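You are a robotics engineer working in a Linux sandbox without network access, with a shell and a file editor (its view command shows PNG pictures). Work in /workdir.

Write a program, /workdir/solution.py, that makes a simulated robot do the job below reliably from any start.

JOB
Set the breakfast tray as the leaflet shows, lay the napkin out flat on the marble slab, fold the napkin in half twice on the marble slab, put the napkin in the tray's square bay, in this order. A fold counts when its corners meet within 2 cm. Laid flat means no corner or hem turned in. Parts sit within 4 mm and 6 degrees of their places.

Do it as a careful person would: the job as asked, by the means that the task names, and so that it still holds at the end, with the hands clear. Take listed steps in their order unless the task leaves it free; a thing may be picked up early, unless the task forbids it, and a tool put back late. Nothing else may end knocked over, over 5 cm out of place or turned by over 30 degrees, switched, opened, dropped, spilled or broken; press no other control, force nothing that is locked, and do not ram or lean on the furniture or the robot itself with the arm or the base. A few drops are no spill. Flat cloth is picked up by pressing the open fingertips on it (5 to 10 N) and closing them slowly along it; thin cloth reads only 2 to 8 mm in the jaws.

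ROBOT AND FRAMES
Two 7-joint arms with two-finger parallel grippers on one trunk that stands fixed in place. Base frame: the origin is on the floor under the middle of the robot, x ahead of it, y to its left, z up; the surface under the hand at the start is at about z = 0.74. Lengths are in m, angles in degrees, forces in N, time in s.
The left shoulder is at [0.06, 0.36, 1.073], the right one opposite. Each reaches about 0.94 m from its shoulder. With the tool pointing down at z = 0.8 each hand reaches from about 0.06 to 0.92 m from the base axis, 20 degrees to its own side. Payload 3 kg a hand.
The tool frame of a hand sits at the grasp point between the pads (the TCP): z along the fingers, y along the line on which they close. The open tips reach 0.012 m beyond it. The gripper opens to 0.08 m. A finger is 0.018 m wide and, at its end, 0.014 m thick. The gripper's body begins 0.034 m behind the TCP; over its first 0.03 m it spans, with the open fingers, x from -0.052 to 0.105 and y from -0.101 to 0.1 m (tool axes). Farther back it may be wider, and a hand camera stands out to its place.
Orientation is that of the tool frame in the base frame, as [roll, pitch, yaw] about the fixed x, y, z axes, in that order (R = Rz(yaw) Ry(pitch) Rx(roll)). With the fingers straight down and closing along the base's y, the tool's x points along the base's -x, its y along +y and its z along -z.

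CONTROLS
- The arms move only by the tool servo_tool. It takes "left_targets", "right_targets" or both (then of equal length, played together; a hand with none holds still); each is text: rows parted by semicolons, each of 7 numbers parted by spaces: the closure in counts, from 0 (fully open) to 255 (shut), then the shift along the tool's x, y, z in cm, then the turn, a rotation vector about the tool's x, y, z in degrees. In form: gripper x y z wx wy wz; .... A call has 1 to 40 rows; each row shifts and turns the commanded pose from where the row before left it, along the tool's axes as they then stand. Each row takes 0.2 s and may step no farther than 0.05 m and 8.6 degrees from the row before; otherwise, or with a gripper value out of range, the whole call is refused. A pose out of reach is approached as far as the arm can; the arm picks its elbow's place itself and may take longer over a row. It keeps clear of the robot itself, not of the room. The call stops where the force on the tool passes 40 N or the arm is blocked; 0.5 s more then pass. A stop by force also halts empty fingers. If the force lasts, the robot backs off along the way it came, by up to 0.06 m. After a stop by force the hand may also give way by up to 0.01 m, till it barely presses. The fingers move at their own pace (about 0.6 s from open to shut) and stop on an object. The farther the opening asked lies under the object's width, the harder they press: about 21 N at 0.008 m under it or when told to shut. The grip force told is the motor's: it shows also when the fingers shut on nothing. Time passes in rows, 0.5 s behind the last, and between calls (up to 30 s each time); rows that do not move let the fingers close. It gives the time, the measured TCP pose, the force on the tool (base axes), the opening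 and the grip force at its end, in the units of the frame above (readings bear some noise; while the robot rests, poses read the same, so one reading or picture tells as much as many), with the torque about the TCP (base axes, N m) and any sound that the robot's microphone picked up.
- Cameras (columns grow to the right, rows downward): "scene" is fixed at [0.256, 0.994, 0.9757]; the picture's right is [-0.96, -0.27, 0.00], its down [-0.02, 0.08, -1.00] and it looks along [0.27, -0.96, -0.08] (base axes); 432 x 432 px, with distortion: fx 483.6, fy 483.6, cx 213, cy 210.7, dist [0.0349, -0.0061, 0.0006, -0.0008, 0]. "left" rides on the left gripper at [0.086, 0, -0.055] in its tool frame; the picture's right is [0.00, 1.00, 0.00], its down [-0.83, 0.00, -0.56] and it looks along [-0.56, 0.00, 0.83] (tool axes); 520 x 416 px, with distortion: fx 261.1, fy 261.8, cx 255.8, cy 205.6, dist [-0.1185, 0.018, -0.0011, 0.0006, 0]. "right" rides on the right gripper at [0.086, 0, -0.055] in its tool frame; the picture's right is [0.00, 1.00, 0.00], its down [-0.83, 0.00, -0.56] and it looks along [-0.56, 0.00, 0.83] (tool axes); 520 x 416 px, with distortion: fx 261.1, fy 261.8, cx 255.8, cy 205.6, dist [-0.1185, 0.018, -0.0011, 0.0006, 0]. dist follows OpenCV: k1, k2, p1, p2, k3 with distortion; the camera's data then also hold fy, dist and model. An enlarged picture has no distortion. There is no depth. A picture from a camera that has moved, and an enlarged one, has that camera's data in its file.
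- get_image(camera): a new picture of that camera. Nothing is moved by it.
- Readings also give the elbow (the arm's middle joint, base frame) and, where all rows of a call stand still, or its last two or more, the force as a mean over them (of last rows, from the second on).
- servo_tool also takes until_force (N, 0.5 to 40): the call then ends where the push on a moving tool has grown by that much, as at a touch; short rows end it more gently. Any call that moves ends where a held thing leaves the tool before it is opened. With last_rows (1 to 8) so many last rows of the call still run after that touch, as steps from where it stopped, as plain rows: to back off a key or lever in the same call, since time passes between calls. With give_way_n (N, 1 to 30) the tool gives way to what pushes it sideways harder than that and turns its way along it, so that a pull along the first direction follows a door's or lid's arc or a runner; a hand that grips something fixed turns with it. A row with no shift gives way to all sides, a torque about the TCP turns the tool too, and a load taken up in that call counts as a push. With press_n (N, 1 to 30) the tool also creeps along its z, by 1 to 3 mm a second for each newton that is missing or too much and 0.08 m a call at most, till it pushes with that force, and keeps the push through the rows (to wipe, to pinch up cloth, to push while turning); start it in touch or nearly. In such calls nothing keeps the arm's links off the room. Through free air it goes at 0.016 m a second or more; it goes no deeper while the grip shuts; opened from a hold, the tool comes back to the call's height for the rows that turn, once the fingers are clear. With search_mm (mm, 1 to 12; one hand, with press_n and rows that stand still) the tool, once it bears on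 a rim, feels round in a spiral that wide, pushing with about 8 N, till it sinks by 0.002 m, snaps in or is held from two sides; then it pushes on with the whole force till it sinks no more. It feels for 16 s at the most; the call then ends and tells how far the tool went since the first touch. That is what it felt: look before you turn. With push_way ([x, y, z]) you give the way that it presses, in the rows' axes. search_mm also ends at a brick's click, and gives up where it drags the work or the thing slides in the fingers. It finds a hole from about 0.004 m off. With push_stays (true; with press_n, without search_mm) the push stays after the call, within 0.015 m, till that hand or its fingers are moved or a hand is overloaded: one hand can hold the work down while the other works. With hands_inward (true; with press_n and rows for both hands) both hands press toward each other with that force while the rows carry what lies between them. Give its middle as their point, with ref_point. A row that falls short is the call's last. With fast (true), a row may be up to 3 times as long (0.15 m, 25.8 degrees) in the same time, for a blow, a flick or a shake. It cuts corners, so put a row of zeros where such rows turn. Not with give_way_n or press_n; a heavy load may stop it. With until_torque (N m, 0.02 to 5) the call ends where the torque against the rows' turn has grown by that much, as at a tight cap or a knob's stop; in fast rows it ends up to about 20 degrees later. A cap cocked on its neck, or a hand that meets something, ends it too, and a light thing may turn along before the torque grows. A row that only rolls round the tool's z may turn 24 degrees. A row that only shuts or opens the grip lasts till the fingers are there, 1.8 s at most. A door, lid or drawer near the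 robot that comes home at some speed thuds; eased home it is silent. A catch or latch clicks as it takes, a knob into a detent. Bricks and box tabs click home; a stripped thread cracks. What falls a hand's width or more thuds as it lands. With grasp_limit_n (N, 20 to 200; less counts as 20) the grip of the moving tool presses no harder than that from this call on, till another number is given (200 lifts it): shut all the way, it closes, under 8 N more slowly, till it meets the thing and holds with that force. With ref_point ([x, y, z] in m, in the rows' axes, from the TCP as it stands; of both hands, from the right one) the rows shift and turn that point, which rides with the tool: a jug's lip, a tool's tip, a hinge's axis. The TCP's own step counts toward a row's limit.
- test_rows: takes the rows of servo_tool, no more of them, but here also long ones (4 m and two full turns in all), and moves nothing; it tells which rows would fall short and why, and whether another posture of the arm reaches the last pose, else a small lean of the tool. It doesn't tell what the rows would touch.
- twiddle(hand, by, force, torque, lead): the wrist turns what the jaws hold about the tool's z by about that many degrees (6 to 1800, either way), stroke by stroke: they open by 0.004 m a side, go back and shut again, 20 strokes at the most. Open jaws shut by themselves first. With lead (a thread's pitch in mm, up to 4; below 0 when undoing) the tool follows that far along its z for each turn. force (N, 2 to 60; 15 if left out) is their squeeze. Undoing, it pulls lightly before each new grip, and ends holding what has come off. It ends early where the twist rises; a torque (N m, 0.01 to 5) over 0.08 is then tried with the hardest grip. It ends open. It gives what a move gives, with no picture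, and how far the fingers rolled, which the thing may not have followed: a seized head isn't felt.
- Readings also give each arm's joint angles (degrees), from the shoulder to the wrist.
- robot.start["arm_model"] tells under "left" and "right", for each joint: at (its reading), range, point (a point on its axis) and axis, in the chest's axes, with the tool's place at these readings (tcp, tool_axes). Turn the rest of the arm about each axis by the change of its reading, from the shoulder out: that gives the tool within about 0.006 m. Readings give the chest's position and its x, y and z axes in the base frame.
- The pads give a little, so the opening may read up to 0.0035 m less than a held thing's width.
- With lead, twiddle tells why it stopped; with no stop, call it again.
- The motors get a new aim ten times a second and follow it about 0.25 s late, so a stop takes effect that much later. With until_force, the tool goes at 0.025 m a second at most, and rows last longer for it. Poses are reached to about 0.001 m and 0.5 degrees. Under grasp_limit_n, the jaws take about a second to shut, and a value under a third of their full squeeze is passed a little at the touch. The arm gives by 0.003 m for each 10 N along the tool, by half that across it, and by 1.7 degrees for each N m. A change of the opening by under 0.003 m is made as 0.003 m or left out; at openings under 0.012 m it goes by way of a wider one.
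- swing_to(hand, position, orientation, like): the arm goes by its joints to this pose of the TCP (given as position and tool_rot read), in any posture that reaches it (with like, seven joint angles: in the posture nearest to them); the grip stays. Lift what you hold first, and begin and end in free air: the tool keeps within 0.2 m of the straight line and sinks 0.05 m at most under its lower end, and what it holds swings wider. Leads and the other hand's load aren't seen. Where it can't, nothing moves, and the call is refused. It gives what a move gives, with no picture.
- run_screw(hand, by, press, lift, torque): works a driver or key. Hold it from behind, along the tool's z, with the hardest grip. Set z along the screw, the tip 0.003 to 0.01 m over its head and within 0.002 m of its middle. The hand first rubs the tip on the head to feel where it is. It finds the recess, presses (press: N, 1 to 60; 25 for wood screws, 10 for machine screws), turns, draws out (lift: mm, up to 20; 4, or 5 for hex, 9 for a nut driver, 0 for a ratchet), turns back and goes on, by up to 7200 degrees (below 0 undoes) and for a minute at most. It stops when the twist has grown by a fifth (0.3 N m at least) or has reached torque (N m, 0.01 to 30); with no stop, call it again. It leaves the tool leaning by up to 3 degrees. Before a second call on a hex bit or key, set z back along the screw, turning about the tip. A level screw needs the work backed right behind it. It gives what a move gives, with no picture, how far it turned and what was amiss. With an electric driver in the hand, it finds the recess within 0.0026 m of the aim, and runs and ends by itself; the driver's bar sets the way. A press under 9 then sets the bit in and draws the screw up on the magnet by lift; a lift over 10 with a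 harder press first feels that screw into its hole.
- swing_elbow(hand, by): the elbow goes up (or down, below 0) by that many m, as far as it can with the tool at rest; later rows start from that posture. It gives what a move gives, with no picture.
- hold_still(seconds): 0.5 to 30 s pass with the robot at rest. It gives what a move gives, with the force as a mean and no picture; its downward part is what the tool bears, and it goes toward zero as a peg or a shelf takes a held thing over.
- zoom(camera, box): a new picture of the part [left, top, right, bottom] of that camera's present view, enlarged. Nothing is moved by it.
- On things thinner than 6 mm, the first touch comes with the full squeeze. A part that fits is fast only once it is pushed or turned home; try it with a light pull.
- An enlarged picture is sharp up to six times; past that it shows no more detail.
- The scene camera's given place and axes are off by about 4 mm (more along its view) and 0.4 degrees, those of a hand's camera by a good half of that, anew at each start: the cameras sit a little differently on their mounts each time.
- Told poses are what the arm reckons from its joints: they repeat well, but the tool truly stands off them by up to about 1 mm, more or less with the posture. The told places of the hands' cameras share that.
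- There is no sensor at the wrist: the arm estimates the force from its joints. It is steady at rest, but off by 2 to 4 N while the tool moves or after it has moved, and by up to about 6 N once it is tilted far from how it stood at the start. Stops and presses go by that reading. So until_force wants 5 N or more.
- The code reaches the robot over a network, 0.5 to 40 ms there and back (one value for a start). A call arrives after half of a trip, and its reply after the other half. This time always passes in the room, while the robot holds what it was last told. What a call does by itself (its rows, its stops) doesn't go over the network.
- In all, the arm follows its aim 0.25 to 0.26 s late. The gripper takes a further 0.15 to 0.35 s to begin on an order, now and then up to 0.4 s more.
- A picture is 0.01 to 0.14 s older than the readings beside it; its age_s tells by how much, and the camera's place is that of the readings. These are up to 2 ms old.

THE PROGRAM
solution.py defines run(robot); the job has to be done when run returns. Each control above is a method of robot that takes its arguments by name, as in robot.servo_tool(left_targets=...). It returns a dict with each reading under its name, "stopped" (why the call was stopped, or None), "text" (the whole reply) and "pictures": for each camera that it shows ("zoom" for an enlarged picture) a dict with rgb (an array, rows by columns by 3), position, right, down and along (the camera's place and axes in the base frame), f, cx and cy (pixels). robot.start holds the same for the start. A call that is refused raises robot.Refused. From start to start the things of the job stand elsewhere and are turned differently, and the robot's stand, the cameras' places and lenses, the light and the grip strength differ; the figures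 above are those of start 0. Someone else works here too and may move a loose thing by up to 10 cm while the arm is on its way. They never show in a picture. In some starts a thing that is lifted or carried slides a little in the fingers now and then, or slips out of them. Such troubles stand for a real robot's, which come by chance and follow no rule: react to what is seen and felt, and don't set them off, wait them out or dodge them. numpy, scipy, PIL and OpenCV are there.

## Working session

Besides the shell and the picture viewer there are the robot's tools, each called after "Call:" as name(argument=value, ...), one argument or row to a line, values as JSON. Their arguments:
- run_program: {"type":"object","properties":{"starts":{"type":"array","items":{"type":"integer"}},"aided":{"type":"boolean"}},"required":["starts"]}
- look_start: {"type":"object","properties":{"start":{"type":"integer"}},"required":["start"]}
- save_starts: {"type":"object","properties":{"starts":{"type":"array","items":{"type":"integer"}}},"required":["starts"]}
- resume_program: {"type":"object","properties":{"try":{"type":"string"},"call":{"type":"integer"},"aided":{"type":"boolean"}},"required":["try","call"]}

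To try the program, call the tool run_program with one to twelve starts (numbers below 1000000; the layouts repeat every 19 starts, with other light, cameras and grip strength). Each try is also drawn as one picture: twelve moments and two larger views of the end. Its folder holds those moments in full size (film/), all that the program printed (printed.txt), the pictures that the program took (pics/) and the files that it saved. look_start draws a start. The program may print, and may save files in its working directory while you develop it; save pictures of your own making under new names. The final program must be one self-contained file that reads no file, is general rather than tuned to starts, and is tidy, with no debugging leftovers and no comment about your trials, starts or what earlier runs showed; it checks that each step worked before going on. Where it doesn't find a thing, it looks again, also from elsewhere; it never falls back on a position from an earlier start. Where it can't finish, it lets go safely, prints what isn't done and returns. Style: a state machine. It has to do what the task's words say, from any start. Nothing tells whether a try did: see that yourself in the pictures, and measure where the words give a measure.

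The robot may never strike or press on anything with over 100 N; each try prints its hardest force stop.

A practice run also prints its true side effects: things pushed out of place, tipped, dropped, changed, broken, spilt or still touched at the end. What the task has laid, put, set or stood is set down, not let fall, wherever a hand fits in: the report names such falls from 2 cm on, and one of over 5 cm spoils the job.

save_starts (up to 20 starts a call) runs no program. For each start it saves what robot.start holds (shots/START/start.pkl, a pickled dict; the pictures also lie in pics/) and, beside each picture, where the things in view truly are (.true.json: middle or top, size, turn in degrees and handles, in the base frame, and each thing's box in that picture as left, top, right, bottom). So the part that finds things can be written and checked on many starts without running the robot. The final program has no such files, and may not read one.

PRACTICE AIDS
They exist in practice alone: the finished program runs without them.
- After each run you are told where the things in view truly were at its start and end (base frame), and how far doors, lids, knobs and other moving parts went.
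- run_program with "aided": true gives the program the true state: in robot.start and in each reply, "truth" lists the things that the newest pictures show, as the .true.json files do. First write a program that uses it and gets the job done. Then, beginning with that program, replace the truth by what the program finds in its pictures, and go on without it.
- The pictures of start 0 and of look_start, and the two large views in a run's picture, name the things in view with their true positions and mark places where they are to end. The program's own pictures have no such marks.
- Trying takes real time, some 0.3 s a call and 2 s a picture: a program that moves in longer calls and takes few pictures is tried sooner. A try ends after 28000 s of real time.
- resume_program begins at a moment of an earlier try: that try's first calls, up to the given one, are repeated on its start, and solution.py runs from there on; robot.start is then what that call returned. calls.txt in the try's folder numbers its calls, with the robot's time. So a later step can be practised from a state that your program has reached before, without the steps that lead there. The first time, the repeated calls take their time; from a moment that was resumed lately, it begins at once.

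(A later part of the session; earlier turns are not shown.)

```bash
cd /workdir; cat dev/sm.py; python3 dev/sm.py 062 | cut -c1-900
```

```text
import sys,glob,re,itertools
for d in sorted(glob.glob('/workdir/runs/%s*'%sys.argv[1])):
    try: L=open(d+'/log.txt').read().split('\n')
    except OSError: print(d.split('/')[-1],'no log'); continue
    out=[]
    for l in L:
        if l.startswith('PAIRS'):
            w=l.split(); t=w[1]
            if t.startswith('FREE'): continue
            if t[-1] in '0': out.append(t[:-1])
            else: out.append('%s[%s]'%(t,' '.join(w[2:4]) if t[-1]=='1' else w[7]))
        elif re.match('Trouble|CRASH|SKIP|TRAYMOVED|HARD|SHORT|Gave|The tray',l): out.append('<'+re.sub('Trouble while [^:]*: ','',l)[:11 if l.startswith('SHORT') else 48]+'>')
        elif l.startswith('  inset') or l.startswith('VAR'): out.append(l.strip())
    res=[]; i=0
    while i<len(out):
        for k in (1,2,3):
            n=1
            while out[i+n*k:i+(n+1)*k]==out[i:i+k]: n+=1
            if n>1: res.append('(%s)x%d'%(' '.join(out[i:i+k]),n)); i+=n*k; break
        else: res.append(out[i]); i+=1
    t=[l for l in L if l.startswith('==')]
    print(d.split('/')[-1],' '.join(res).replace('FOLD_','').replace('_STRIP','').replace('SMOOTH','SM'), t[-1].split()[-1] if t else '')
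062_start312 <the left hand was stopped on its way (stopped in> <the right hand was stopped on its way (stopped i> <the egg is not seated.> (<the egg is nowhere to be seen.>)x5 <the egg is not where it seemed to be.> (<the egg is nowhere to be seen.>)x6 <Gave up putting a held part aside. Not done: sea> 1356.7
062_start313 <the honey pot is not where it was.> SPREAD (SM)x2 OFFER <HARD 577.2 {} stopped in row 12 (left hand): the> <the fingers did not get under the napkin.> <HARD 581.1 {} stopped in row 4 (left hand): the > (OFFER <the napkin's end was not well caught.> OFFER)x3 OFFER <HARD 994.3 {} stopped in row 11 (left hand): the> <the fingers did not get under the napkin.> <HARD 995.7 {} stopped in row 1 (right hand): the> (OFFER <the napkin's end was not well caught.> OFFER)x2 OFFER <the right arm finds no way back.> (<the napkin's end was not well caught.> OFFER OFFER)x2 <the napkin's end was not well caught.> OFFER <Gave up: time> 1586.5
062_start314 <the egg cup is not where it was.> SPREAD SM OFFER FOLD1[7/7 8/6] STROKE1[7/7 7/4] OFFER1[6/6 8/5] OFFER1[6/6 8/6] FOLD2[9/7] STROKE2[9/6] OFFER2[9/6] stow[9/6] stow[8/6] stow[8/8] stow[8/5] STOW2[8/5] <The tray is set, and the napkin lies folded in i> 956.5
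062_start315 <SHORT left > (SPREAD)x2 OFFER TURN_OVER (SM)x2 (OFFER)x2 FOLD1[4/0 14/14] (SPREAD)x3 <SHORT left > SPREAD (SM)x2 (OFFER)x2 TURN_OVER (SM)x2 OFFER FOLD1[5/2 25/25] (SPREAD)x3 <Gave up: time> 1584.2
062_start316 SPREAD OFFER TURN_OVER SM OFFER <the napkin's end was not well caught.> FOLD1[7/6 8/6] (SPREAD)x4 (<SHORT left > SM)x2 SM OFFER FOLD1[9/6 14/13] STROKE1[7/6 10/10] OFFER1[10/10 19/15] OFFER1[10/10 20/18] FOLD2[31/29] STROKE2[24/14] OFFER2[24/15] stow[24/15] stow[23/14] stow[21/9] stow[22/14] STOW2[22/14] <The tray is set, and the napkin lies folded in i> 1436.0
062_start317 SPREAD TURN (SM)x3 OFFER TURN_OVER (SM)x2 OFFER FOLD1[5/5 7/7] STROKE1[5/5 7/7] OFFER1[5/5 6/5] OFFER1[5/5 5/4] FOLD2[214/213] (SPREAD)x5 TURN SM OFFER TURN_OVER (SM)x2 <Gave up: time> 1595.6
062_start318 <the butter pot is not where it was.> SPREAD (SM)x2 OFFER FOLD1[4/4 5/4] STROKE1[3/3 4/4] OFFER1[2/2 4/4] OFFER1[1/1 2/2] FOLD2[8/8] STROKE2[7/7] OFFER2[8/8] stow[7/7] stow[8/8] stow[7/7] stow[8/7] STOW2[8/7] <The tray is set, and the napkin lies folded in i> 918.7
062_start319 <the egg is not where it was.> <SHORT left > <the left hand has no way on with the egg.> (<there is no place to put the egg aside.>)x13 <Gave up putting a held part aside. Not done: sea> 248.3
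062_start341 <the honey pot is not where it was.> <the right hand was stopped on its way (stopped i> (<the butter pot is nowhere to be seen.>)x13 <Gave up putting a held part aside. Not done: sea> 1377.3
062_start342 <the left hand was stopped on its way (stopped in> <the napkin slipped.> <SHORT left > (SPREAD)x3 <the napkin was not carried (it slipped).> <SHORT left > <the napkin was not carried (it fell short).> (SPREAD)x3 (SM)x2 OFFER FOLD1[9/8 14/10] (SPREAD)x4 (SM)x2 OFFER <Gave up: time> 1578.7
062_start344 <the pepper shaker is not where it was.> <SHORT left > SPREAD OFFER TURN_OVER SM OFFER FOLD1[18/13 31/23] (SPREAD)x3 <SHORT left > SPREAD SM OFFER FOLD1[3/3 16/8] STROKE1[3/3 14/8] OFFER1[3/2 15/8] OFFER1[4/3 14/8] FOLD2[10/9] STROKE2[11/11] OFFER2[11/11] (stow[11/11])x3 stow[8/8] STOW2[8/8] <The tray is set, and the napkin lies folded in i> 1310.5
062_start346 SPREAD (SM)x2 OFFER FOLD1[2/1 10/10] STROKE1[1/1 9/9] (OFFER1[4/4 9/9])x2 FOLD2[12/12] STROKE2[12/12] OFFER2[13/13] stow[14/14] (stow[13/13])x3 STOW2[13/13] <The tray is set, and the napkin lies folded in i> 946.0
```

```bash
cd /workdir; cat src/50_tray.py
```

```text
# ---------------------------------------------------------------- setting the tray

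ORDER = ("egg cup", "egg", "honey pot", "beaker", "butter pot", "salt shaker", "pepper shaker")
GRIP_HEIGHT = {"egg cup": 0.04, "egg": 0.032, "honey pot": 0.039, "beaker": 0.052, "butter pot": 0.029,
               "salt shaker": 0.044, "pepper shaker": 0.044}
CUP_FLOOR = 0.028
ON_REST = 0.005
FOUND, SURE = 0.2, 0.33
Plan = collections.namedtuple("Plan", "hand take opening put target")


class TraySetter:
    """Finds the parts, hands them across the slab where need be and seats them in the tray."""

    SURVEYS = (("left", (-0.08, 0.32, 0.36, 0, 26), (0.16, 0.33, 0.36, 0, 30), (0.0, 0.33, 0.38, 65, 28)),
               ("left", (0.2, 0.33, 0.26, 25, 35), (0.0, 0.33, 0.28, -70, 30), (-0.14, 0.3, 0.26, -110, 30),
                (-0.04, 0.05, 0.36, -30, 28)),
               ("right", (-0.04, 0.0, 0.38, 20, 28), (0.0, -0.3, 0.34, 0, 28), (0.08, -0.2, 0.3, 50, 30)))

    def __init__(self, cell):
        self.cell, self.arms, self.room = cell, cell.arms, cell.room
        self.seated = []
        self.doubted, self.not_at = set(), collections.defaultdict(list)
        self.held = None

    def seat_of(self, name):
        if name == "egg":
            return self.seat_of("egg cup") + UP * CUP_FLOOR
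        return lift(to_world(self.room.tray, WELLS[name][:2]), TRAY_FLOOR)

    # looking

    def places(self, name):
        """The places at which the part may stand."""
        room = self.room
        spots = to_world(room.slab, make_grid((-0.22, -0.48), (0.38, 0.5), 0.003)).reshape(-1, 2)
        spots = spots[~room.under_leaflet(spots)]
        for other, (foot, _) in room.parts.items():
            if other != name and {name, other} != {"egg", "egg rest"}:
                spots = spots[norm(spots - foot[:2]) > SHAPES[other].radius + SHAPES[name].radius - 0.008]
        for spot in self.not_at[name]:
            spots = spots[norm(spots - spot[:2]) > 0.03]
        on_tray = np.all(np.abs(to_frame(room.tray, spots)) < TRAY / 2, -1)
        feet = lift(spots, np.where(on_tray, TRAY_FLOOR, TABLE))
        if name == "egg" and "egg rest" in room.parts:
            feet[norm(spots - room.parts["egg rest"][0][:2]) < 0.01, 2] = TABLE + ON_REST
        return feet

    @staticmethod
    def best_guess(name, views, places):
        """The part at the best of these places, standing or lying, whichever the views bear out more."""
        standing = SHAPES[name].rated(views, *SHAPES[name].find(views, places)[:2])
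        lying = FALLEN[name].find(views, places)
        print("  fallen", name, *[(f.foot, f.axis, round(f.score, 2)) for f in (standing, lying)])  #dev
        return max(standing, lying, key=lambda find: find.score)

    def survey(self):
        """Finds every part that is not yet seated, looking on from elsewhere while one is missing or in doubt.

        Those that have not plainly shown upright by then may have fallen over, and want a closer look.
        """
        room, views = self.room, []
        wanted = [name for name in SHAPES if name not in self.seated]
        for hand, *spots in self.SURVEYS:
            room.chart()
            views += self.cell.views(hand, *spots)
            for name in wanted:
                room.parts.pop(name, None)
            found = {name: SHAPES[name].find(views, self.places(name)) for name in wanted}
            doubtful = set(wanted) & set(ORDER)
            while found:
                name = max(found, key=lambda n: found[n].score)
                foot, _, score = found.pop(name)
                print("  survey", name, foot, round(score, 2))  #dev
                if score > (SURE if name in self.doubted else FOUND):
                    doubtful.discard(name)
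                if score > (0.13 if name == "egg rest" else FOUND):
                    room.parts[name] = (foot, UP)
                    found.update({other: SHAPES[other].find(views, self.places(other)) for other in found
                                  if norm(found[other].foot - foot) < SHAPES[other].radius + SHAPES[name].radius})
            if not doubtful:
                break
        self.doubted = doubtful
        if doubtful: n = next(COUNT); [keep(f"sv{n}_{i}", view) for i, view in enumerate(views)]; print("  sv", n)  #dev
        for name in sorted(doubtful):
            foot, axis, score = self.best_guess(name, views, self.places(name))
            if score > 0.25:
                room.parts[name] = (foot, axis)

    def fit_tray(self, views, shift, turn, held=()):
        """Finds the tray anew, and takes the seated parts along with it."""
        room = self.room
        bodies = [SHAPES[name].body(*room.parts[name]) for name in self.seated] if shift < 0.01 else []
        edges = tray_edges(0.003 if shift < 0.01 else 0.008, self.seated)
        views = [view.behind([*bodies, *held]) for view in views]
        frame, score = fit_outline(views, edges, room.tray, shift, turn, 0.0002, rivals=7 * (shift > 0.01))
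        showing = outline_score(views, edges, frame[None], 0.0015)[1][0]
        print("  tray", frame, round(score, 2), round(showing, 2))  #dev
        if score < 0.45 * showing or not views:
            raise Trouble("the tray is not where it was")
        room.tray = room.tray + (frame - room.tray) * showing ** 2
        for name in self.seated:
            room.parts[name] = (self.seat_of(name), UP)

    def follow_tray(self, view, held):
        """Makes sure of the tray's place from over a seat. Where it has been moved, it is found again before all else."""
        try:
            self.fit_tray([view], 0.006, 1, [held])
        except Trouble:
            self.fit_tray([view], 0.11, 15, [held])
            raise

    def find_tray(self):
        """Finds the tray from above, and from aside where that does not show it."""
        views = []
        x, y = to_frame(self.room.slab, self.room.tray[:2])
        for way in ((0.36, 0, 15), (0.4, -40, 25)):
            self.room.chart()
            views += self.cell.views("right", (x + 0.04, y, *way))
            with contextlib.suppress(Trouble):
                return self.fit_tray(views, 0.11, 15)
        raise Trouble("the tray is nowhere to be seen")

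    def check_tray(self):
        """Looks the tray over and keeps as seated only those parts that stand in their seats."""
        self.find_tray()
        self.room.chart()
        x, y = to_frame(self.room.slab, to_world(self.room.tray, (0.1, 0)))
        doubtful = list(self.seated)
        for way in ((0.24, 0, 28), (0.24, 70, 20), (0.24, -50, 25)):
            for view in self.cell.views("right", (x, y, *way)) if doubtful else ():
                self.fit_tray([view], 0.006, 1)
                doubtful = [name for name in doubtful if not self.confirm(name, view, 0.52)]
        if "egg" in self.seated and "egg" not in doubtful:
            doubtful = [name for name in doubtful if name != "egg cup"]
        self.seated = [name for name in self.seated if name not in doubtful]

    @staticmethod
    def in_hand(name, view, grip):
        """The foot and axis of the held part in the tool frame: as they were, unless the view shows it slid."""
        shape, tool, best = SHAPES[name], view.tool, np.zeros(3)

        def fit(trials, reach):
            pivots = Rotation.from_rotvec(np.outer(trials[:, 2], [0, 1, 0]), degrees=True)
            feet, ups = pivots.apply(grip[0]) + trials[:, [0, 2, 1]] * [1, 0, 1], pivots.apply(grip[1])
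            return shape.score([view], tool[:3] + feet @ axes(tool).T, ups @ axes(tool).T, reach, False), feet, ups

        unmoved = fit(frames_around(best, (0.001, 0.002, 0), (0.0005, 0.0005, 1)), 0.0006)[0].max()
        best[1] = 0.009
        for step, span in ((0.0024, 5), (0.0012, 3), (0.0006, 3)):
            steps = step * np.array([1, 1, 2000])
            trials = frames_around(best, span * steps, steps)
            scores, feet, ups = fit(trials, step)
            pick = np.argmax(scores - 8 * norm(trials[:, :2]) - 0.003 * np.abs(trials[:, 2]))
            best = trials[pick]
        print("  in hand", name, best * [1000, 1000, 1], round(scores[pick], 2), round(unmoved, 2))  #dev
        return (feet[pick], ups[pick]) if scores[pick] > unmoved + 0.12 else grip

    # planning

    def stances(self, hand, name, foot, pitch, opening, lean=0):
        """The poses in which the hand can hold the part at that place, with their worth, the best first.

        With a lean along its closing line, the hand also stands off that way, to get into a corner.
        """
        skin, found = hand_points(opening), []
        for yaw in range(-210, 211, 15):
            aside = np.sign(lean) * unit(yaw + 90)
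            centre = foot[:2] + aside * (opening / 2 - SHAPES[name].radius - 0.004)
            p = pose(centre, foot[2] + GRIP_HEIGHT[name], yaw, pitch, abs(lean) * aside)
            strain = arm_strain(hand, p)
            clearance = self.room.clearance(p, skin) if wrist_allows(hand, p) and strain < 1 else 0
            if clearance:
                twist = abs(yaw - bearing(p[:2] - SHOULDER[hand]) + 20 * SIDE[hand])
                found.append((np.log(clearance / 0.022) - twist / 300 - (abs(pitch) + 2 * abs(lean)) / 40 - 1.2 * strain, p))
        return sorted(found, key=lambda item: -item[0])

    def plan(self, hand, name, targets, least=-9.0, cramped=False):
        """How the hand can take the part and set it down at one of the targets, or None."""
        foot, width = self.room.parts[name][0], 2 * SHAPES[name].radius
        self.room.chart(without=[name, "egg cup", "egg rest"] if name == "egg" else [name])
        opening, options = OPEN if cramped else width + 0.018, []
        for pitch in (0, 12, 24, 36, -12, -24):
            takes = [stance for lean in ((-15, -7, 7, 15) if cramped else (0,))
                     for stance in self.stances(hand, name, foot, pitch, opening, lean)[:3]]
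            for rank, target in enumerate(targets if takes else ()):
                for put_worth, put in self.stances(hand, name, target, pitch, width + 0.01)[:3]:
                    options += [(worth + put_worth - 0.1 * rank - abs(put[3] - take[3]) / 600,
                                 Plan(hand, take, opening, put, target)) for worth, take in takes]
        options = sorted((option for option in options if option[0] > least), key=lambda option: -option[0])
        if options:
            self.cell.park(OTHER[hand])
        for worth, plan in options[:16]:
            path = [shifted(plan.take, dz=0.1), plan.take, shifted(plan.take, dz=0.05), shifted(plan.put, dz=0.05), plan.put]
            if self.arms.reaches({hand: path}):
                print("  plan", hand, name, round(worth, 2), plan.take, plan.put, cramped)  #dev
                return plan
        return None

    def relay_spots(self, name, start):
        """Free places that both hands reach, those nearest to the part's way from there first."""
        room = self.room
        room.chart(without=[name])
        spots = to_world(room.slab, make_grid((-0.17, -0.18), (0.12, 0.34), 0.02)).reshape(-1, 2)
        free = ndimage.distance_transform_edt(room.relief[0.003] <= TABLE + 0.001)[room.cells(spots)] * room.CELL
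        spread = np.array([norm(spots - SHOULDER[hand]) for hand in HANDS])
        cost = 12 * np.maximum(0.075 - free, 0) + 6 * np.maximum(np.abs(spread - 0.54) - 0.14, 0).sum(0)
        cost += 0.5 * (norm(spots - start[:2]) + norm(spots - room.tray[:2]))
        chosen = []
        for i in np.argsort(cost):
            if free[i] > SHAPES[name].radius + 0.015 and all(norm(spots[i] - c[:2]) > 0.05 for c in chosen):
                chosen.append(lift(spots[i], TABLE))
        return chosen[:4]

    # handling

    def holds(self, hand, name):
        return -0.013 < self.arms.opening(hand) - 2 * SHAPES[name].radius < 0.004

    def take(self, name, plan):
        """Grips the part where a close look shows it. Gives its foot and axis in the tool frame."""
        arms, shape, hand, take = self.arms, SHAPES[name], plan.hand, plan.take
        foot = self.room.parts[name][0]
        self.room.chart()
        arms.set_opening(hand, plan.opening)
        hover = at_height(take, foot[2] + shape.height + 0.04)
        if not self.cell.travel(hand, hover):
            raise Trouble(f"the {hand} hand has no way to the {name}")
        view = arms.look(hand)
        keep(f"hover{next(COUNT)}_{name}", view)  #dev
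        seen, score = shape.find_close(view, foot)
        print("  hover", name, seen, (seen - foot) * 1000, round(score, 2))  #dev
        if score < 0.52:
            raise Trouble(f"the {name} is not where it was")
        take = shifted(take, *(seen - foot))
        if arms.move(hand, at_height(take, hover[2]), take, step=0.006, settle=1, until_force=8):
            raise Trouble(f"the fingers met something on their way down to the {name}")
        arms.home_in(hand, take)
        view = arms.look(hand)
        keep(f"down{next(COUNT)}_{name}", view)  #dev
        score = shape.score([view], shape.refine([view], seen)[None], UP, 0.0012, coloured=False)[0]
        print("  down", name, (shape.refine([view], seen) - seen) * 1000, round(score, 2))  #dev
        if score < 0.35:
            raise Trouble(f"the {name} is not between the fingers")
        return self.close_on(hand, name, seen, UP)

    @staticmethod
    def grip_at(p, foot, axis):
        """The foot and axis of a part in the frame of a tool that has closed on it at this pose."""
        return (foot - p[:3]) @ axes(p) * [1, 0, 1], axis @ axes(p)

    def close_on(self, hand, name, foot, axis):
        arms = self.arms
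        arms.grip([hand], 2 * SHAPES[name].radius - 0.014, grasp_limit_n=20 if name == "egg" else 200)
        print("  grip", arms.opening(hand), arms.reading[hand + "_gripper_force"])  #dev
        if not self.holds(hand, name):
            raise Trouble(f"the fingers did not close on the {name}")
        del self.room.parts[name]
        self.held = hand, name, self.grip_at(arms.measured(hand), foot, axis)
        return self.held[2]

    def carry(self, hand, name, grip, goal):
        """Carries the part low over the table, so that it could not fall far."""
        shape, (foot, axis) = SHAPES[name], grip
        skin = np.concatenate([hand_points(2 * shape.radius), shape.body(foot, axis), [foot]])
        self.room.chart()
        if not self.cell.travel(hand, goal, skin, TABLE + GRIP_HEIGHT[name] + 0.011):
            raise Trouble(f"the {hand} hand has no way on with the {name}")
        if not self.holds(hand, name):
            raise Trouble(f"the {name} slipped out")

    @staticmethod
    def upright_at(put, grip, target):
        """The pose, near the planned one, that has the held part upright on the target."""
        foot, axis = grip
        p = pose(put, 0, put[3], np.degrees(np.arctan2(axis[0], -axis[2])))
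        return shifted(p, *(target - p[:3] - axes(p) @ foot))

    def let_go(self, hand, name):
        arms = self.arms
        arms.grip([hand], 2 * SHAPES[name].radius + 0.01)
        self.held = None
        rise = SHAPES[name].height - GRIP_HEIGHT[name] + 0.04
        arms.move(hand, shifted(arms.aim[hand], dz=rise), step=0.015, settle=2)

    def lower(self, hand, goal):
        """Sets the held part down. Tells how far above the goal it came to rest."""
        arms = self.arms
        near = shifted(goal, dz=min(0.013, arms.aim[hand][2] - goal[2]))
        if not arms.move(hand, near, step=0.005, until_force=6):
            arms.move(hand, shifted(goal, dz=-0.002), step=0.002, until_force=5)
        print("  lower", (arms.measured(hand) - goal) * [1000, 1000, 1000, 1, 1, 1], arms.force(hand), arms.reading["stopped"])  #dev
        return arms.measured(hand)[2] - goal[2]

    def put_on_table(self, hand, name, grip, put, target):
        self.carry(hand, name, grip, self.upright_at(put, grip, target + 0.012 * UP))
        view = self.arms.look(hand)
        keep(f"held{next(COUNT)}_{name}", view)  #dev
        grip = self.in_hand(name, view, grip)
        self.lower(hand, self.upright_at(put, grip, target))
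        self.let_go(hand, name)
        self.room.parts[name] = (target, UP)

    def put_in_seat(self, name, grip, put, offsets):
        """Lines the part up over its seat by eye and lowers it in. False where it stays on the rim."""
        arms, hand = self.arms, "right"
        above = UP * (0.026 if name == "egg" else 0.018)
        self.carry(hand, name, grip, self.upright_at(put, grip, self.seat_of(name) + above))
        for offset in offsets:
            view = arms.look(hand)
            keep(f"seat{next(COUNT)}_{name}", view)  #dev
            if not self.holds(hand, name):
                raise Trouble(f"the {name} slipped out")
            self.in_hand(name, view, grip)  #dev
            self.follow_tray(view, view.tool[:3] + SHAPES[name].body(*grip) @ axes(view.tool).T)
            goal = self.upright_at(put, grip, self.seat_of(name) + lift(offset, 0))
            arms.home_in(hand, shifted(goal, *above), 0.0003)
            if self.lower(hand, goal) < 0.0045 and self.holds(hand, name):
                self.let_go(hand, name)
                return True
            arms.move(hand, shifted(goal, *above), step=0.01, settle=2)
        return False

    def put_aside(self):
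        """Stands what a hand still holds on a free place nearby."""
        hand, name, grip = self.held
        now, grip = self.arms.aim[hand], self.in_hand(name, self.arms.look(hand), grip)
        pitch = np.degrees(np.arctan2(grip[1][0], -grip[1][2]))
        spots, bay = self.relay_spots(name, now), lift(to_world(self.room.tray, BAY), TRAY_FLOOR)
        self.room.chart()
        if hand == "right" and self.room.relief[0.022][self.room.cells(bay)] < DECK:
            spots.insert(0, bay)
        for spot in sorted(spots, key=lambda s: norm(s - now[:3])):
            for _, put in self.stances(hand, name, spot, pitch, OPEN)[:4]:
                if self.arms.reaches({hand: [shifted(put, dz=0.05), put]}):
                    self.put_on_table(hand, name, grip, put, spot)
                    return
        raise Trouble(f"there is no place to put the {name} aside")

    def free_hands(self):
        if self.held and self.holds(*self.held[:2]):
            self.put_aside()
        self.held = None

    def confirm(self, name, view, least=0.62):
        """Whether the view shows the part upright in its seat."""
        seat = self.seat_of(name)
        others = [SHAPES[other].body(*self.room.parts[other]) for other in self.seated
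                  if norm(self.seat_of(other)[:2] - view.position[:2]) < norm(seat[:2] - view.position[:2]) - 0.02]
        foot, score = SHAPES[name].find_close(view.behind(others, seat[2] + (0.019 if name == "egg" else 0.011)), seat)
        print("  confirm", name, (foot - seat) * 1000, round(score, 2))  #dev
        return norm(foot - seat) < 0.005 and score > least

    def seat(self, name, plan, offsets):
        if not self.put_in_seat(name, self.take(name, plan), plan.put, offsets):
            return False
        self.room.parts[name] = (self.seat_of(name), UP)
        view = self.arms.look("right")
        keep(f"done{next(COUNT)}_{name}", view)  #dev
        if not self.confirm(name, view):
            raise Trouble(f"the {name} is not seated")
        self.seated.append(name)
        return True

    def set_part(self, name):
        """Brings the part to its seat. One that stays on the rim is stood aside and gripped afresh."""
        self.doubted.add(name)
        if name not in self.room.parts:
            raise Trouble(f"the {name} is nowhere to be seen")
        plan = self.plan("right", name, [self.seat_of(name)], least=-2.5)
        foot = self.room.parts[name][0]
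        if not plan:
            spots = self.relay_spots(name, foot)
            hand = "left" if to_frame(self.room.slab, foot)[1] > 0.05 else "right"
            relay = (self.plan(hand, name, spots, least=-3.2) or self.plan(hand, name, spots, cramped=True)
                     or self.plan(hand, name, spots))
            if relay:
                self.put_on_table(hand, name, self.take(name, relay), relay.put, relay.target)
        for offsets in (np.zeros((1, 2)), np.vstack([(0, 0), 0.0017 * unit(np.array([0, 180, 60, 240, 120, 300]))])):
            plan = plan or self.plan("right", name, [self.seat_of(name)])
            if not plan:
                raise Trouble(f"no hand can get at the {name}")
            if self.seat(name, plan, offsets):
                return self.doubted.discard(name)
            self.put_aside()
            plan = None
        raise Trouble(f"the {name} does not go into its seat")
```

```bash
cd /workdir; grep -v "^  v[0-9]\|elbow" runs/062_start312/log.txt | cut -c1-230 | head -90
```

```text
== LOOK_ROUND 0.0
slab [ 0.644  -0.0096  0.3005] 0.3628828929926279 [ 0.6371 -0.354   0.3005] 0.5259004669683769 [0.8323 0.0225 0.3606] 0.4973990794915842
== CALIBRATE 7.9
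calib right 4 [-0.0025  0.0004 -0.0013 -0.0017  0.0012 -0.0008 -0.001   0.0008 -0.0002] [0.1479 0.1663]
calib left 4 [-0.0005 -0.004   0.0044  0.0009  0.0037  0.0027 -0.0006  0.0003  0.0002] [0.1944 0.184 ]
== FIND_PARTS 50.8
  survey egg cup [0.7272 0.3454 0.74  ] 0.58
  survey pepper shaker [0.5344 0.4127 0.74  ] 0.56
  survey honey pot [0.4749 0.2571 0.74  ] 0.52
  survey beaker [0.7569 0.2296 0.74  ] 0.51
  survey butter pot [0.467  0.3648 0.74  ] 0.49
  survey egg rest [0.6097 0.3696 0.74  ] 0.43
  survey salt shaker [0.576  0.2486 0.74  ] 0.4
  survey egg [0.6464 0.2362 0.74  ] 0.31
== SET_PART 61.7
egg cup
  plan left egg cup -0.14 [  0.7272   0.3454   0.78   -45.      -0.       0.    ] [  0.4747  -0.1515   0.78   -60.      -0.       0.    ] False
  hover egg cup [0.7278 0.3457 0.74  ] [0.55 0.25 0.  ] 0.9
  down egg cup [-0.15 -0.15  0.  ] 0.89
  grip 0.0478 31.8
Trouble while seating a part: the left hand was stopped on its way (stopped in row 7 (left hand): the held thing left the tool; the commanded pose is now the measured one).
== FREE_PART 76.7
== CHECK_TRAY 76.7
  tray [ 0.6375 -0.3572  0.1339] 0.78 1.0
== FIND_PARTS 85.9
  survey pepper shaker [0.5344 0.4128 0.74  ] 0.54
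  survey honey pot [0.4752 0.2572 0.74  ] 0.53
  survey beaker [0.757  0.2296 0.74  ] 0.5
  survey butter pot [0.467  0.3648 0.74  ] 0.49
  survey egg rest [0.6098 0.3698 0.74  ] 0.43
  survey salt shaker [0.5763 0.2489 0.74  ] 0.41
  survey egg cup [0.7627 0.3484 0.74  ] 0.37
  survey egg [0.6467 0.2364 0.74  ] 0.31
== SET_PART 100.3
egg cup
  plan left egg cup -0.17 [  0.7627   0.3484   0.78   -60.      -0.       0.    ] [  0.4747  -0.1515   0.78   -60.      -0.       0.    ] False
  hover egg cup [0.752  0.3607 0.74  ] [-10.65  12.35   0.  ] 0.55
  down egg cup [ 1.5  -3.75  0.  ] 0.5
  grip 0.0452 31.6
  in hand egg cup [0.  2.4 1.2] 0.43 0.4
  lower [ 1.0011 -1.0264  2.2     0.1    -0.1003  0.173 ] [ 0.6 -0.8  0.7] stopped in row 7 (left hand): the force on the tool changed by as much as was asked; the commanded pose now lies on the row's line, as far along as the too
  plan right egg cup -0.07 [ 0.4747 -0.1515  0.78   45.     -0.      0.    ] [ 0.7603 -0.3569  0.787  15.     -0.      0.    ] False
  hover egg cup [ 0.4885 -0.1656  0.74  ] [ 13.8  -14.05   0.  ] 0.67
  down egg cup [-2.05  2.1   0.  ] 0.72
  grip 0.0372 18.1
Trouble while seating a part: the right hand was stopped on its way (stopped in row 3 (right hand): the held thing left the tool; the commanded pose is now the measured one).
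== FREE_PART 145.9
== CHECK_TRAY 145.9
  tray [ 0.6372 -0.357   0.1339] 0.78 1.0
== FIND_PARTS 150.3
  survey pepper shaker [0.5347 0.4127 0.74  ] 0.56
  survey honey pot [0.4752 0.2571 0.74  ] 0.51
  survey beaker [0.757  0.2297 0.74  ] 0.51
  survey butter pot [0.4669 0.3648 0.74  ] 0.47
  survey egg rest [0.6097 0.3698 0.74  ] 0.42
  survey salt shaker [0.576  0.2489 0.74  ] 0.37
  survey egg [0.6464 0.2364 0.74  ] 0.3
  survey egg cup [0.5312 0.0088 0.74  ] 0.03
  survey beaker [0.7567 0.2298 0.74  ] 0.51
  survey honey pot [0.475  0.2571 0.74  ] 0.47
  survey pepper shaker [0.5344 0.4127 0.74  ] 0.46
  survey egg rest [0.6098 0.37   0.74  ] 0.46
  survey butter pot [0.4674 0.3651 0.74  ] 0.42
  survey egg [0.6465 0.2363 0.74  ] 0.36
  survey salt shaker [0.576  0.2488 0.74  ] 0.32
  survey egg cup [ 0.4875 -0.1504  0.74  ] 0.22
  survey beaker [0.7567 0.23   0.74  ] 0.5
  survey honey pot [0.4748 0.257  0.74  ] 0.47
  survey egg rest [0.6098 0.37   0.74  ] 0.45
  survey pepper shaker [0.5343 0.4128 0.74  ] 0.45
  survey butter pot [0.4673 0.3651 0.74  ] 0.42
  survey egg [0.6465 0.2363 0.74  ] 0.36
  survey salt shaker [0.5759 0.2489 0.74  ] 0.3
  survey egg cup [ 0.4908 -0.161   0.74  ] 0.19
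  sv 107
  fallen egg cup (array([ 0.4908, -0.161 ,  0.74  ]), array([0., 0., 1.]), np.float64(0.36)) (array([ 0.474 , -0.1763,  0.7604]), array([0.7215, 0.6884, 0.0746]), np.float64(0.82))
== SET_PART 201.2
== RIGHT_PART 201.2
  fallen egg cup (array([ 0.4911, -0.1609,  0.74  ]), array([0., 0., 1.]), np.float64(0.34)) (array([ 0.4746, -0.1766,  0.7615]), array([0.7436, 0.6656, 0.0637]), np.float64(0.88))
  TRUTH {'name': 'yellow egg cup', 'centre': [0.492, -0.16, 0.763], 'size': [0.049, 0.049, 0.046], 'yaw': 139.0, 'tilt': 85, 'foot_top_z': [0.727, 0.799]}
  lying (array([ 0.4746, -0.1765,  0.7615]), array([0.7429, 0.6664, 0.0625]), np.float64(0.825)) (array([ 0.5102, -0.1444,  0.7663]), array([-0.7404, -0.6522, -0.1628]), np.float64(0.788))
  righting right True [  0.5066  -0.1478   0.7669  41.8919 -36.725   40.9423] [ 0.4747 -0.1541  0.7833 90.     31.4161 -0.    ]
  grip 0.0474 31.9
  in hand egg cup [ 0. -0.  0.] 0.75 0.75
  lower [ 0.5799  0.3647  0.2843  0.     -0.2161  0.    ] [-0.1  0.9 -0.4] stopped in row 7 (right hand): the force on the tool changed by as much as was asked; the commanded pose now lies on the row's line, as far along as the to
  TRUTH {'name': 'yellow egg cup', 'centre': [0.475, -0.15, 0.763], 'size': [0.049, 0.049, 0.046], 'yaw': -130.0, 'tilt': 0, 'foot_top_z': [0.74, 0.786]}
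== SET_PART 256.5
egg cup
  plan right egg cup -0.07 [ 0.4747 -0.1508  0.78   45.     -0.      0.    ] [ 0.76   -0.3567  0.787  15.     -0.      0.    ] False
  hover egg cup [ 0.4757 -0.1505  0.74  ] [0.95 0.3  0.  ] 0.91
```

```bash
cd /workdir; cat src/40_room.py; grep -v "^  v[0-9]" runs/062_start319/log.txt | cut -c1-330 | sed -n 8,75p
```

```text
# ---------------------------------------------------------------- the room and the way through it

def box_skin(x, y, z, gap=0.011):
    ticks = [np.linspace(*side, int(abs(side[1] - side[0]) / gap) + 2) for side in (x, y, z)]
    points = np.stack(np.meshgrid(*ticks, indexing="ij"), -1)
    inner = np.zeros(points.shape[:3], bool)
    inner[1:-1, 1:-1, 1:-1] = True
    return points[~inner]


PALM = np.concatenate([box_skin((-0.027, 0.027), (-0.102, 0.102), (-0.065, -0.034), 0.008),
                       box_skin((-0.033, 0.033), (-0.102, 0.102), (-0.11, -0.065)),
                       box_skin((-0.053, -0.027), (-0.018, 0.018), (-0.085, -0.046), 0.008),
                       box_skin((0.075, 0.112), (-0.015, 0.015), (-0.09, -0.05), 0.008),
                       box_skin((0.03, 0.075), (-0.006, 0.006), (-0.1, -0.068)),
                       box_skin((-0.055, 0.055), (-0.095, 0.095), (-0.16, -0.11), 0.02),
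                       box_skin((-0.06, 0.06), (-0.06, 0.06), (-0.28, -0.16), 0.02)])


def hand_points(opening):
    """The skin of a hand in its tool frame."""
    finger = np.concatenate([box_skin((-0.009, 0.009), (0, 0.015), (-0.01, TIP), 0.008),
                             box_skin((-0.011, 0.011), (0, 0.022), (-0.023, -0.01), 0.008),
                             box_skin((-0.012, 0.012), (0, 0.028), (-0.034, -0.023), 0.008)]) + [0, opening / 2, 0]
    return np.concatenate([PALM, finger, finger * [1, -1, 1]])


def arm_strain(hand, p):
    """Zero where the arm is at ease in this pose; it grows as the arm is stretched or folded, to 1 at its limit."""
    stretch = norm(p[:3] - 0.21 * axes(p)[:, 2] - lift(SHOULDER[hand], 1.073))
    folded = norm(p[:2] - 0.3 * axes(p)[:2, 2] - SHOULDER[hand])
    return max((stretch - 0.72) / 0.08, (0.38 - folded) / 0.13, 0.0)


class Room:
    """Where the things stand, and the heights that a hand has to stay above."""

    CELL = 0.0025
    LOW, HIGH = np.array([0.1, -0.9]), np.array([1.15, 0.9])
    MARGINS = (0.003, 0.006, 0.01, 0.015, 0.022)
    WALL = 0.393

    def __init__(self):
        self.slab = self.tray = self.leaflet = None
        self.parts = {}
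        self.napkin, self.napkin_height = np.zeros((0, 2)), 0.055
        self.busy_hand = np.zeros((0, 3))
        self.grid = make_grid(self.LOW, self.HIGH, self.CELL)
        self.relief = {}

    def on_slab(self, x=0.0, y=0.0):
        return to_world(self.slab, [x, y])

    def cells(self, points):
        index = np.round((points[..., :2] - self.LOW) / self.CELL).astype(int)
        return tuple(np.clip(index[..., i], 0, self.grid.shape[i] - 1) for i in (0, 1))

    def under_leaflet(self, points, margin=0.0):
        x, y = np.moveaxis(to_frame(self.leaflet, points[..., :2]), -1, 0)
        return (x > -margin) & (x < LEAFLET_DEPTH + margin) & (np.abs(y) < LEAFLET_WIDTH / 2 + margin)

    def chart(self, without=()):
        """Draws the heights anew, leaving out the named things."""
        top = np.full(self.grid.shape[:2], TABLE, np.float32)

        def raise_to(where, z):
            np.maximum(top, np.where(where, z, 0), out=top)

        x, y = np.moveaxis(to_frame(self.slab, self.grid), -1, 0)
        beside = (y > 0.475) | (y < -0.49)
        raise_to(beside & (x > -0.2), TABLE + 0.075)
        raise_to(beside & (x > 0.1), np.minimum(TABLE + (x - 0.1) * 1.88, 1.01))
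        x, y = np.moveaxis(to_frame(self.leaflet, self.grid), -1, 0)
        raise_to(self.under_leaflet(self.grid), TABLE + np.minimum(x / LEAFLET_RISE[0], LEAFLET_FACE) * LEAFLET_RISE[2])
        x, y = np.abs(np.moveaxis(to_frame(self.tray, self.grid), -1, 0))
        on_tray = (x < TRAY[0] / 2) & (y < TRAY[1] / 2)
        in_bay = np.abs(to_frame(self.tray, self.grid) - BAY).max(-1) < BAY_SIDE / 2
        raise_to(on_tray, np.where(in_bay, TRAY_FLOOR, DECK))
        raise_to(on_tray & (x > TRAY[0] / 2 - 0.01) & (y < 0.042), 0.773)
        if "napkin" not in without:
            cloth = np.zeros(top.shape, np.uint8)
            cloth[self.cells(self.napkin)] = 1
            raise_to(cv2.dilate(cloth, np.ones((3, 3))) > 0, TABLE + self.napkin_height)
        hand = np.zeros_like(top)
        np.maximum.at(hand, self.cells(self.busy_hand), self.busy_hand[:, 2])
        raise_to(True, cv2.morphologyEx(hand, cv2.MORPH_CLOSE, np.ones((9, 9))))
        for name, (foot, axis) in self.parts.items():
            if name not in without:
                shape = SHAPES[name]
                along = np.linspace(0, shape.height, 12)
                for h, r in zip(along, shape.radius_at(along)):
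                    centre = foot + axis * h
                    patch = tuple(slice(max(i - 13, 0), i + 14) for i in self.cells(centre))
                    disc = norm(self.grid[patch] - centre[:2]) < r + 0.001
                    top[patch] = np.maximum(top[patch], disc * (centre[2] + r * norm(axis[:2])))
        for margin in self.MARGINS:
            size = 2 * round(margin / self.CELL) + 1
            self.relief[margin] = cv2.dilate(top, cv2.getStructuringElement(cv2.MORPH_ELLIPSE, (size, size)))

    def headroom(self, p, skin, margin):
        """How far a hand's skin at this pose is above whatever lies within that margin of it."""
        points = p[:3] + skin @ axes(p).T
        return np.min(points[:, 2] - self.relief[margin][self.cells(points)])

    def off_wall(self, p, skin):
        return self.slab[0] + self.WALL - p[0] - np.max(skin @ axes(p)[0])

    def clearance(self, p, skin):
        """The widest of the margins that the hand keeps at this pose."""
        return next((m for m in self.MARGINS[::-1]
                     if self.off_wall(p, skin) > m and self.headroom(p, skin, m) > min(m, 0.004)), 0.0)

    def routes(self, start, goal, skin, floor):
        """Ways from one pose to another that skim over everything, the lowest and shortest first."""
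        middle = (start + goal) / 2
        vias = [[]] + [[np.append(self.on_slab(x, y), middle[2:])] for x in (-0.17, -0.08, 0.0, 0.08)
                       for y in to_frame(self.slab, middle[:2])[1] + np.array([-0.1, 0.0, 0.1])]
        vias += [[np.append(middle[:2], start[2:])], [np.append(middle[:2], goal[2:])]]
        found = []
        for via in vias:
            track = [start]
            for a, b in zip([start, *via], [*via, goal]):
                n = int(max(norm((b - a)[:2]) / 0.023, norm((b - a)[3:]) / 7)) + 1
                track += list(np.linspace(a, b, n + 1)[1:])
            track = np.array(track)
            gaps = [self.off_wall(p, skin) for p in track]
            if min(gaps) < min(0.015, gaps[0], gaps[-1]) - 0.001:
                continue
            need = np.array([p[2] - self.headroom(p, skin, 0.022) + 0.011 for p in track])
            need = ndimage.maximum_filter1d(np.maximum(need, floor) + np.clip(need - floor, 0, 0.007), 3)
            run = np.append(0, np.cumsum(norm(np.diff(track[:, :2], axis=0)) + 1e-4))
            need[[0, -1]] = np.maximum(need[[0, -1]], [start[2], goal[2]])
            track[:, 2] = np.max(need - 0.8 * np.abs(run - run[:, None]), 1)
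            if floor > TABLE + 0.11:
                track[:, 2] = np.maximum(track[:, 2], np.linspace(start[2], goal[2], len(track)))
            cost = np.sum(track[:, 2] - floor + 0.012)
            found.append((cost, [track[0], *track, track[-1], goal] if track[0, 2] > start[2] + 0.004 else [*track[1:], goal]))
        return [path for _, path in sorted(found, key=lambda item: item[0])]


class Cell:
    """The arms in the room: moves that keep clear of things, and looks at them."""

    CRUISE = TABLE + 0.13

    def __init__(self, robot):
        self.arms, self.room = Arms(robot), Room()

    @staticmethod
    def parking(hand):
        return pose((0.42, 0.56 * SIDE[hand]), 1.07, 0)

    def travel(self, hand, goal, skin=None, floor=CRUISE, first_try=True):
        """Takes a hand to the goal over everything charted. False where the arm has no way there."""
        arms = self.arms
        if not wrist_allows(hand, goal):
            return False
        if skin is None:
            skin = hand_points(max(arms.opening(hand), OPEN * (1 - arms.closure[hand] / 255)))
        for path in self.room.routes(arms.aim[hand], goal, skin, floor)[:4]:
            stride, highest = max(3, len(path) // 10), np.argmax([p[2] for p in path])
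            if arms.reaches({hand: path[highest % stride:-1:stride] + [goal]}):
                stopped = arms.move(hand, *path, step=0.03, settle=2)
                if stopped and not (stopped == FELL_SHORT and first_try):
                    raise Trouble(f"the {hand} hand was stopped on its way ({stopped})")
                arms.raise_elbow(hand)
                return not stopped or self.travel(hand, goal, skin, floor, first_try=False)
        return False

    def park(self, hand):
        """Takes the hand out of the way and the arm to its usual posture."""
        arms, goal = self.arms, self.parking(hand)
        if norm((arms.aim[hand] - goal)[:3]) > 0.02:
            self.room.chart()
            if not self.travel(hand, goal):
                x, y, z, yaw = arms.aim[hand][:4]
                arms.move(hand, at_height(arms.aim[hand], max(z, TABLE + 0.1)), pose((max(x, 0.4), y), 1.05, yaw))
                arms.swing(hand, goal)
            elif arms.twist(hand) > 30:
                arms.swing(hand, goal)

    @contextlib.contextmanager
    def keeping_off(self, hand):
        """Charts that hand for as long as the other one works beside it."""
        p = self.arms.aim[hand]
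        self.room.busy_hand = p[:3] + hand_points(0) @ axes(p).T
        self.room.chart()
        try:
            yield
        finally:
            self.room.busy_hand = np.zeros((0, 3))
            self.room.chart()

    def view(self, hand, target, distance, yaw, slant):
        """A picture of the target from about that direction, or None where the arm cannot get there."""
        self.park(OTHER[hand])
        self.arms.set_opening(hand, OPEN)
        for nearer, flatter, turn in ((1, 0, 0), (1, 12, 0), (0.85, 20, 0), (0.85, 12, 25), (0.85, 12, -25)):
            p = viewpoint(target, distance * nearer, yaw + turn, slant + flatter)
            if self.room.clearance(p, hand_points(OPEN)) > 0.02 and self.travel(hand, p):
                return self.arms.look(hand)
        return None

    def views(self, hand, *spots):
        """Pictures of slab places, each given as x, y, distance, yaw and slant."""
        views = [self.view(hand, self.room.on_slab(x, y), *way) for x, y, *way in spots]
        return [view for view in views if view]
== FIND_PARTS 51.7
  survey beaker [0.6614 0.2896 0.74  ] 0.5
  survey egg cup [0.5735 0.3376 0.74  ] 0.49
  survey pepper shaker [0.3955 0.3973 0.74  ] 0.47
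  survey butter pot [0.4711 0.3149 0.74  ] 0.44
  survey honey pot [0.76   0.3913 0.74  ] 0.41
  survey egg rest [0.5101 0.4202 0.74  ] 0.4
  survey salt shaker [0.3895 0.2993 0.74  ] 0.37
  survey egg [0.6259 0.4289 0.74  ] 0.28
== SET_PART 62.7
egg cup
  plan left egg cup -0.06 [  0.5735   0.3376   0.78   -30.      -0.       0.    ] [  0.4339   0.2003   0.78   -45.      -0.       0.    ] False
  hover egg cup [0.5743 0.3373 0.74  ] [ 0.8  -0.25  0.  ] 0.9
  down egg cup [-0.05  0.5   0.  ] 0.9
  grip 0.0474 34.4
  in hand egg cup [0. 0. 0.] 0.84 0.84
  lower [-0.2391  0.1581 -0.0003 -0.1    -0.1412  0.1417] [-1.3 -1.6  1. ] stopped in row 7 (left hand): the force on the tool changed by as much as was asked; the commanded pose now lies on the row's line, as far along as the tool got
  plan right egg cup -0.14 [ 0.4339  0.2003  0.78   75.     -0.      0.    ] [ 0.6593 -0.3052  0.787  15.     -0.      0.    ] False
  hover egg cup [0.4318 0.2014 0.74  ] [-2.15  1.05  0.  ] 0.91
  down egg cup [ 0.3  -0.15  0.  ] 0.89
  grip 0.0471 35.2
  in hand egg cup [0.6 0.  0. ] 0.86 0.86
  tray [ 0.5372 -0.3047 -0.0331] 0.84 1.0
  lower [-0.089   0.1234  0.2001 -0.3003  0.3166 -0.0203] [-1.2 -1.6  5.9] None
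  confirm egg cup [-0.65  0.    0.  ] 0.88
== SET_PART 122.0
egg
  plan left egg -0.34 [  0.6259   0.4289   0.772  -90.      -0.       0.    ] [  0.4339   0.2003   0.772  -45.      -0.       0.    ] False
  hover egg [0.6214 0.4252 0.74  ] [-4.55 -3.75  0.  ] 0.32
Trouble while seating a part: the egg is not where it was.
== FREE_PART 131.6
== CHECK_TRAY 131.6
  tray [ 0.5374 -0.3051  0.029 ] 0.77 1.0
  tray [ 0.5374 -0.3053  0.029 ] 0.88 1.0
  confirm egg cup [-0.55  0.55  0.  ] 0.86
== FIND_PARTS 142.8
  survey beaker [0.6617 0.2893 0.74  ] 0.5
  survey pepper shaker [0.3957 0.3972 0.74  ] 0.46
  survey butter pot [0.4712 0.3148 0.74  ] 0.44
  survey honey pot [0.7597 0.3919 0.74  ] 0.44
  survey egg rest [0.5102 0.4201 0.74  ] 0.4
  survey salt shaker [0.3895 0.2991 0.74  ] 0.39
  survey egg [0.5935 0.3358 0.74  ] 0.12
  elbow left [-7.7, -14.3, 38.7, 141.8, 10.7, 56.0, -6.9] 170.6 -> [-7.7, -14.3, 38.7, 141.8, 10.7, 56.0, -6.9] 171.4 [ 0.1  0.  -0.  -0.1  0.  -0. ]
  survey beaker [0.6613 0.2899 0.74  ] 0.51
  survey honey pot [0.7595 0.3919 0.74  ] 0.5
  survey butter pot [0.4711 0.3152 0.74  ] 0.48
  survey pepper shaker [0.3962 0.3969 0.74  ] 0.44
  survey egg rest [0.5102 0.4203 0.74  ] 0.44
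  survey salt shaker [0.3897 0.2991 0.74  ] 0.29
  survey egg [ 0.6763 -0.1919  0.74  ] 0.05
  survey beaker [0.6611 0.2898 0.74  ] 0.49
  survey honey pot [0.7594 0.3919 0.74  ] 0.48
  survey butter pot [0.4708 0.3151 0.74  ] 0.46
  survey pepper shaker [0.3958 0.3969 0.74  ] 0.43
  survey egg rest [0.5101 0.4203 0.74  ] 0.43
  survey salt shaker [0.3895 0.2992 0.74  ] 0.27
  survey egg [ 0.3811 -0.39    0.747 ] 0.05
  sv 108
  fallen egg (array([ 0.3811, -0.39  ,  0.747 ]), array([0., 0., 1.]), np.float64(0.06)) (array([0.5883, 0.3146, 0.7613]), array([ 0.3045,  0.9525, -0.0003]), np.float64(0.67))
== SET_PART 191.8
== RIGHT_PART 191.8
  fallen egg (array([0.5945, 0.3345, 0.74  ]), array([0., 0., 1.]), np.float64(0.45)) (array([0.5874, 0.3146, 0.762 ]), array([ 0.3326,  0.9428, -0.0209]), np.float64(0.72))
  TRUTH {'name': 'boiled egg', 'centre': [0.596, 0.34, 0.761], 'size': [0.042, 0.042, 0.054], 'yaw': 161.0, 'tilt': 89, 'foot_top_z': [0.731, 0.791]}
  lying (array([0.5872, 0.3147, 0.762 ]), array([ 0.337 ,  0.9413, -0.0197]), np.float64(0.694)) (array([0.6048, 0.3637, 0.7606]), array([-0.346 , -0.9376,  0.0332]), np.float64(0.67))
  righting left False [  0.5991   0.3478   0.7652  70.3047 -37.6599  13.4807] [   0.3711   -0.0983    0.7651 -205.6675  -16.8369  -35.0353]
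  elbow left [1.4, 33.6, -10.5, 112.2, 44.9, 65.7, 30.9] 230.8 -> [1.4, 33.6, -10.5, 112.2, 44.9, 65.6, 30.9] 231.6 [ 0.7 -0.2  0.3 -0.2  0.3  0.2]
  grip 0.0398 20.7
```

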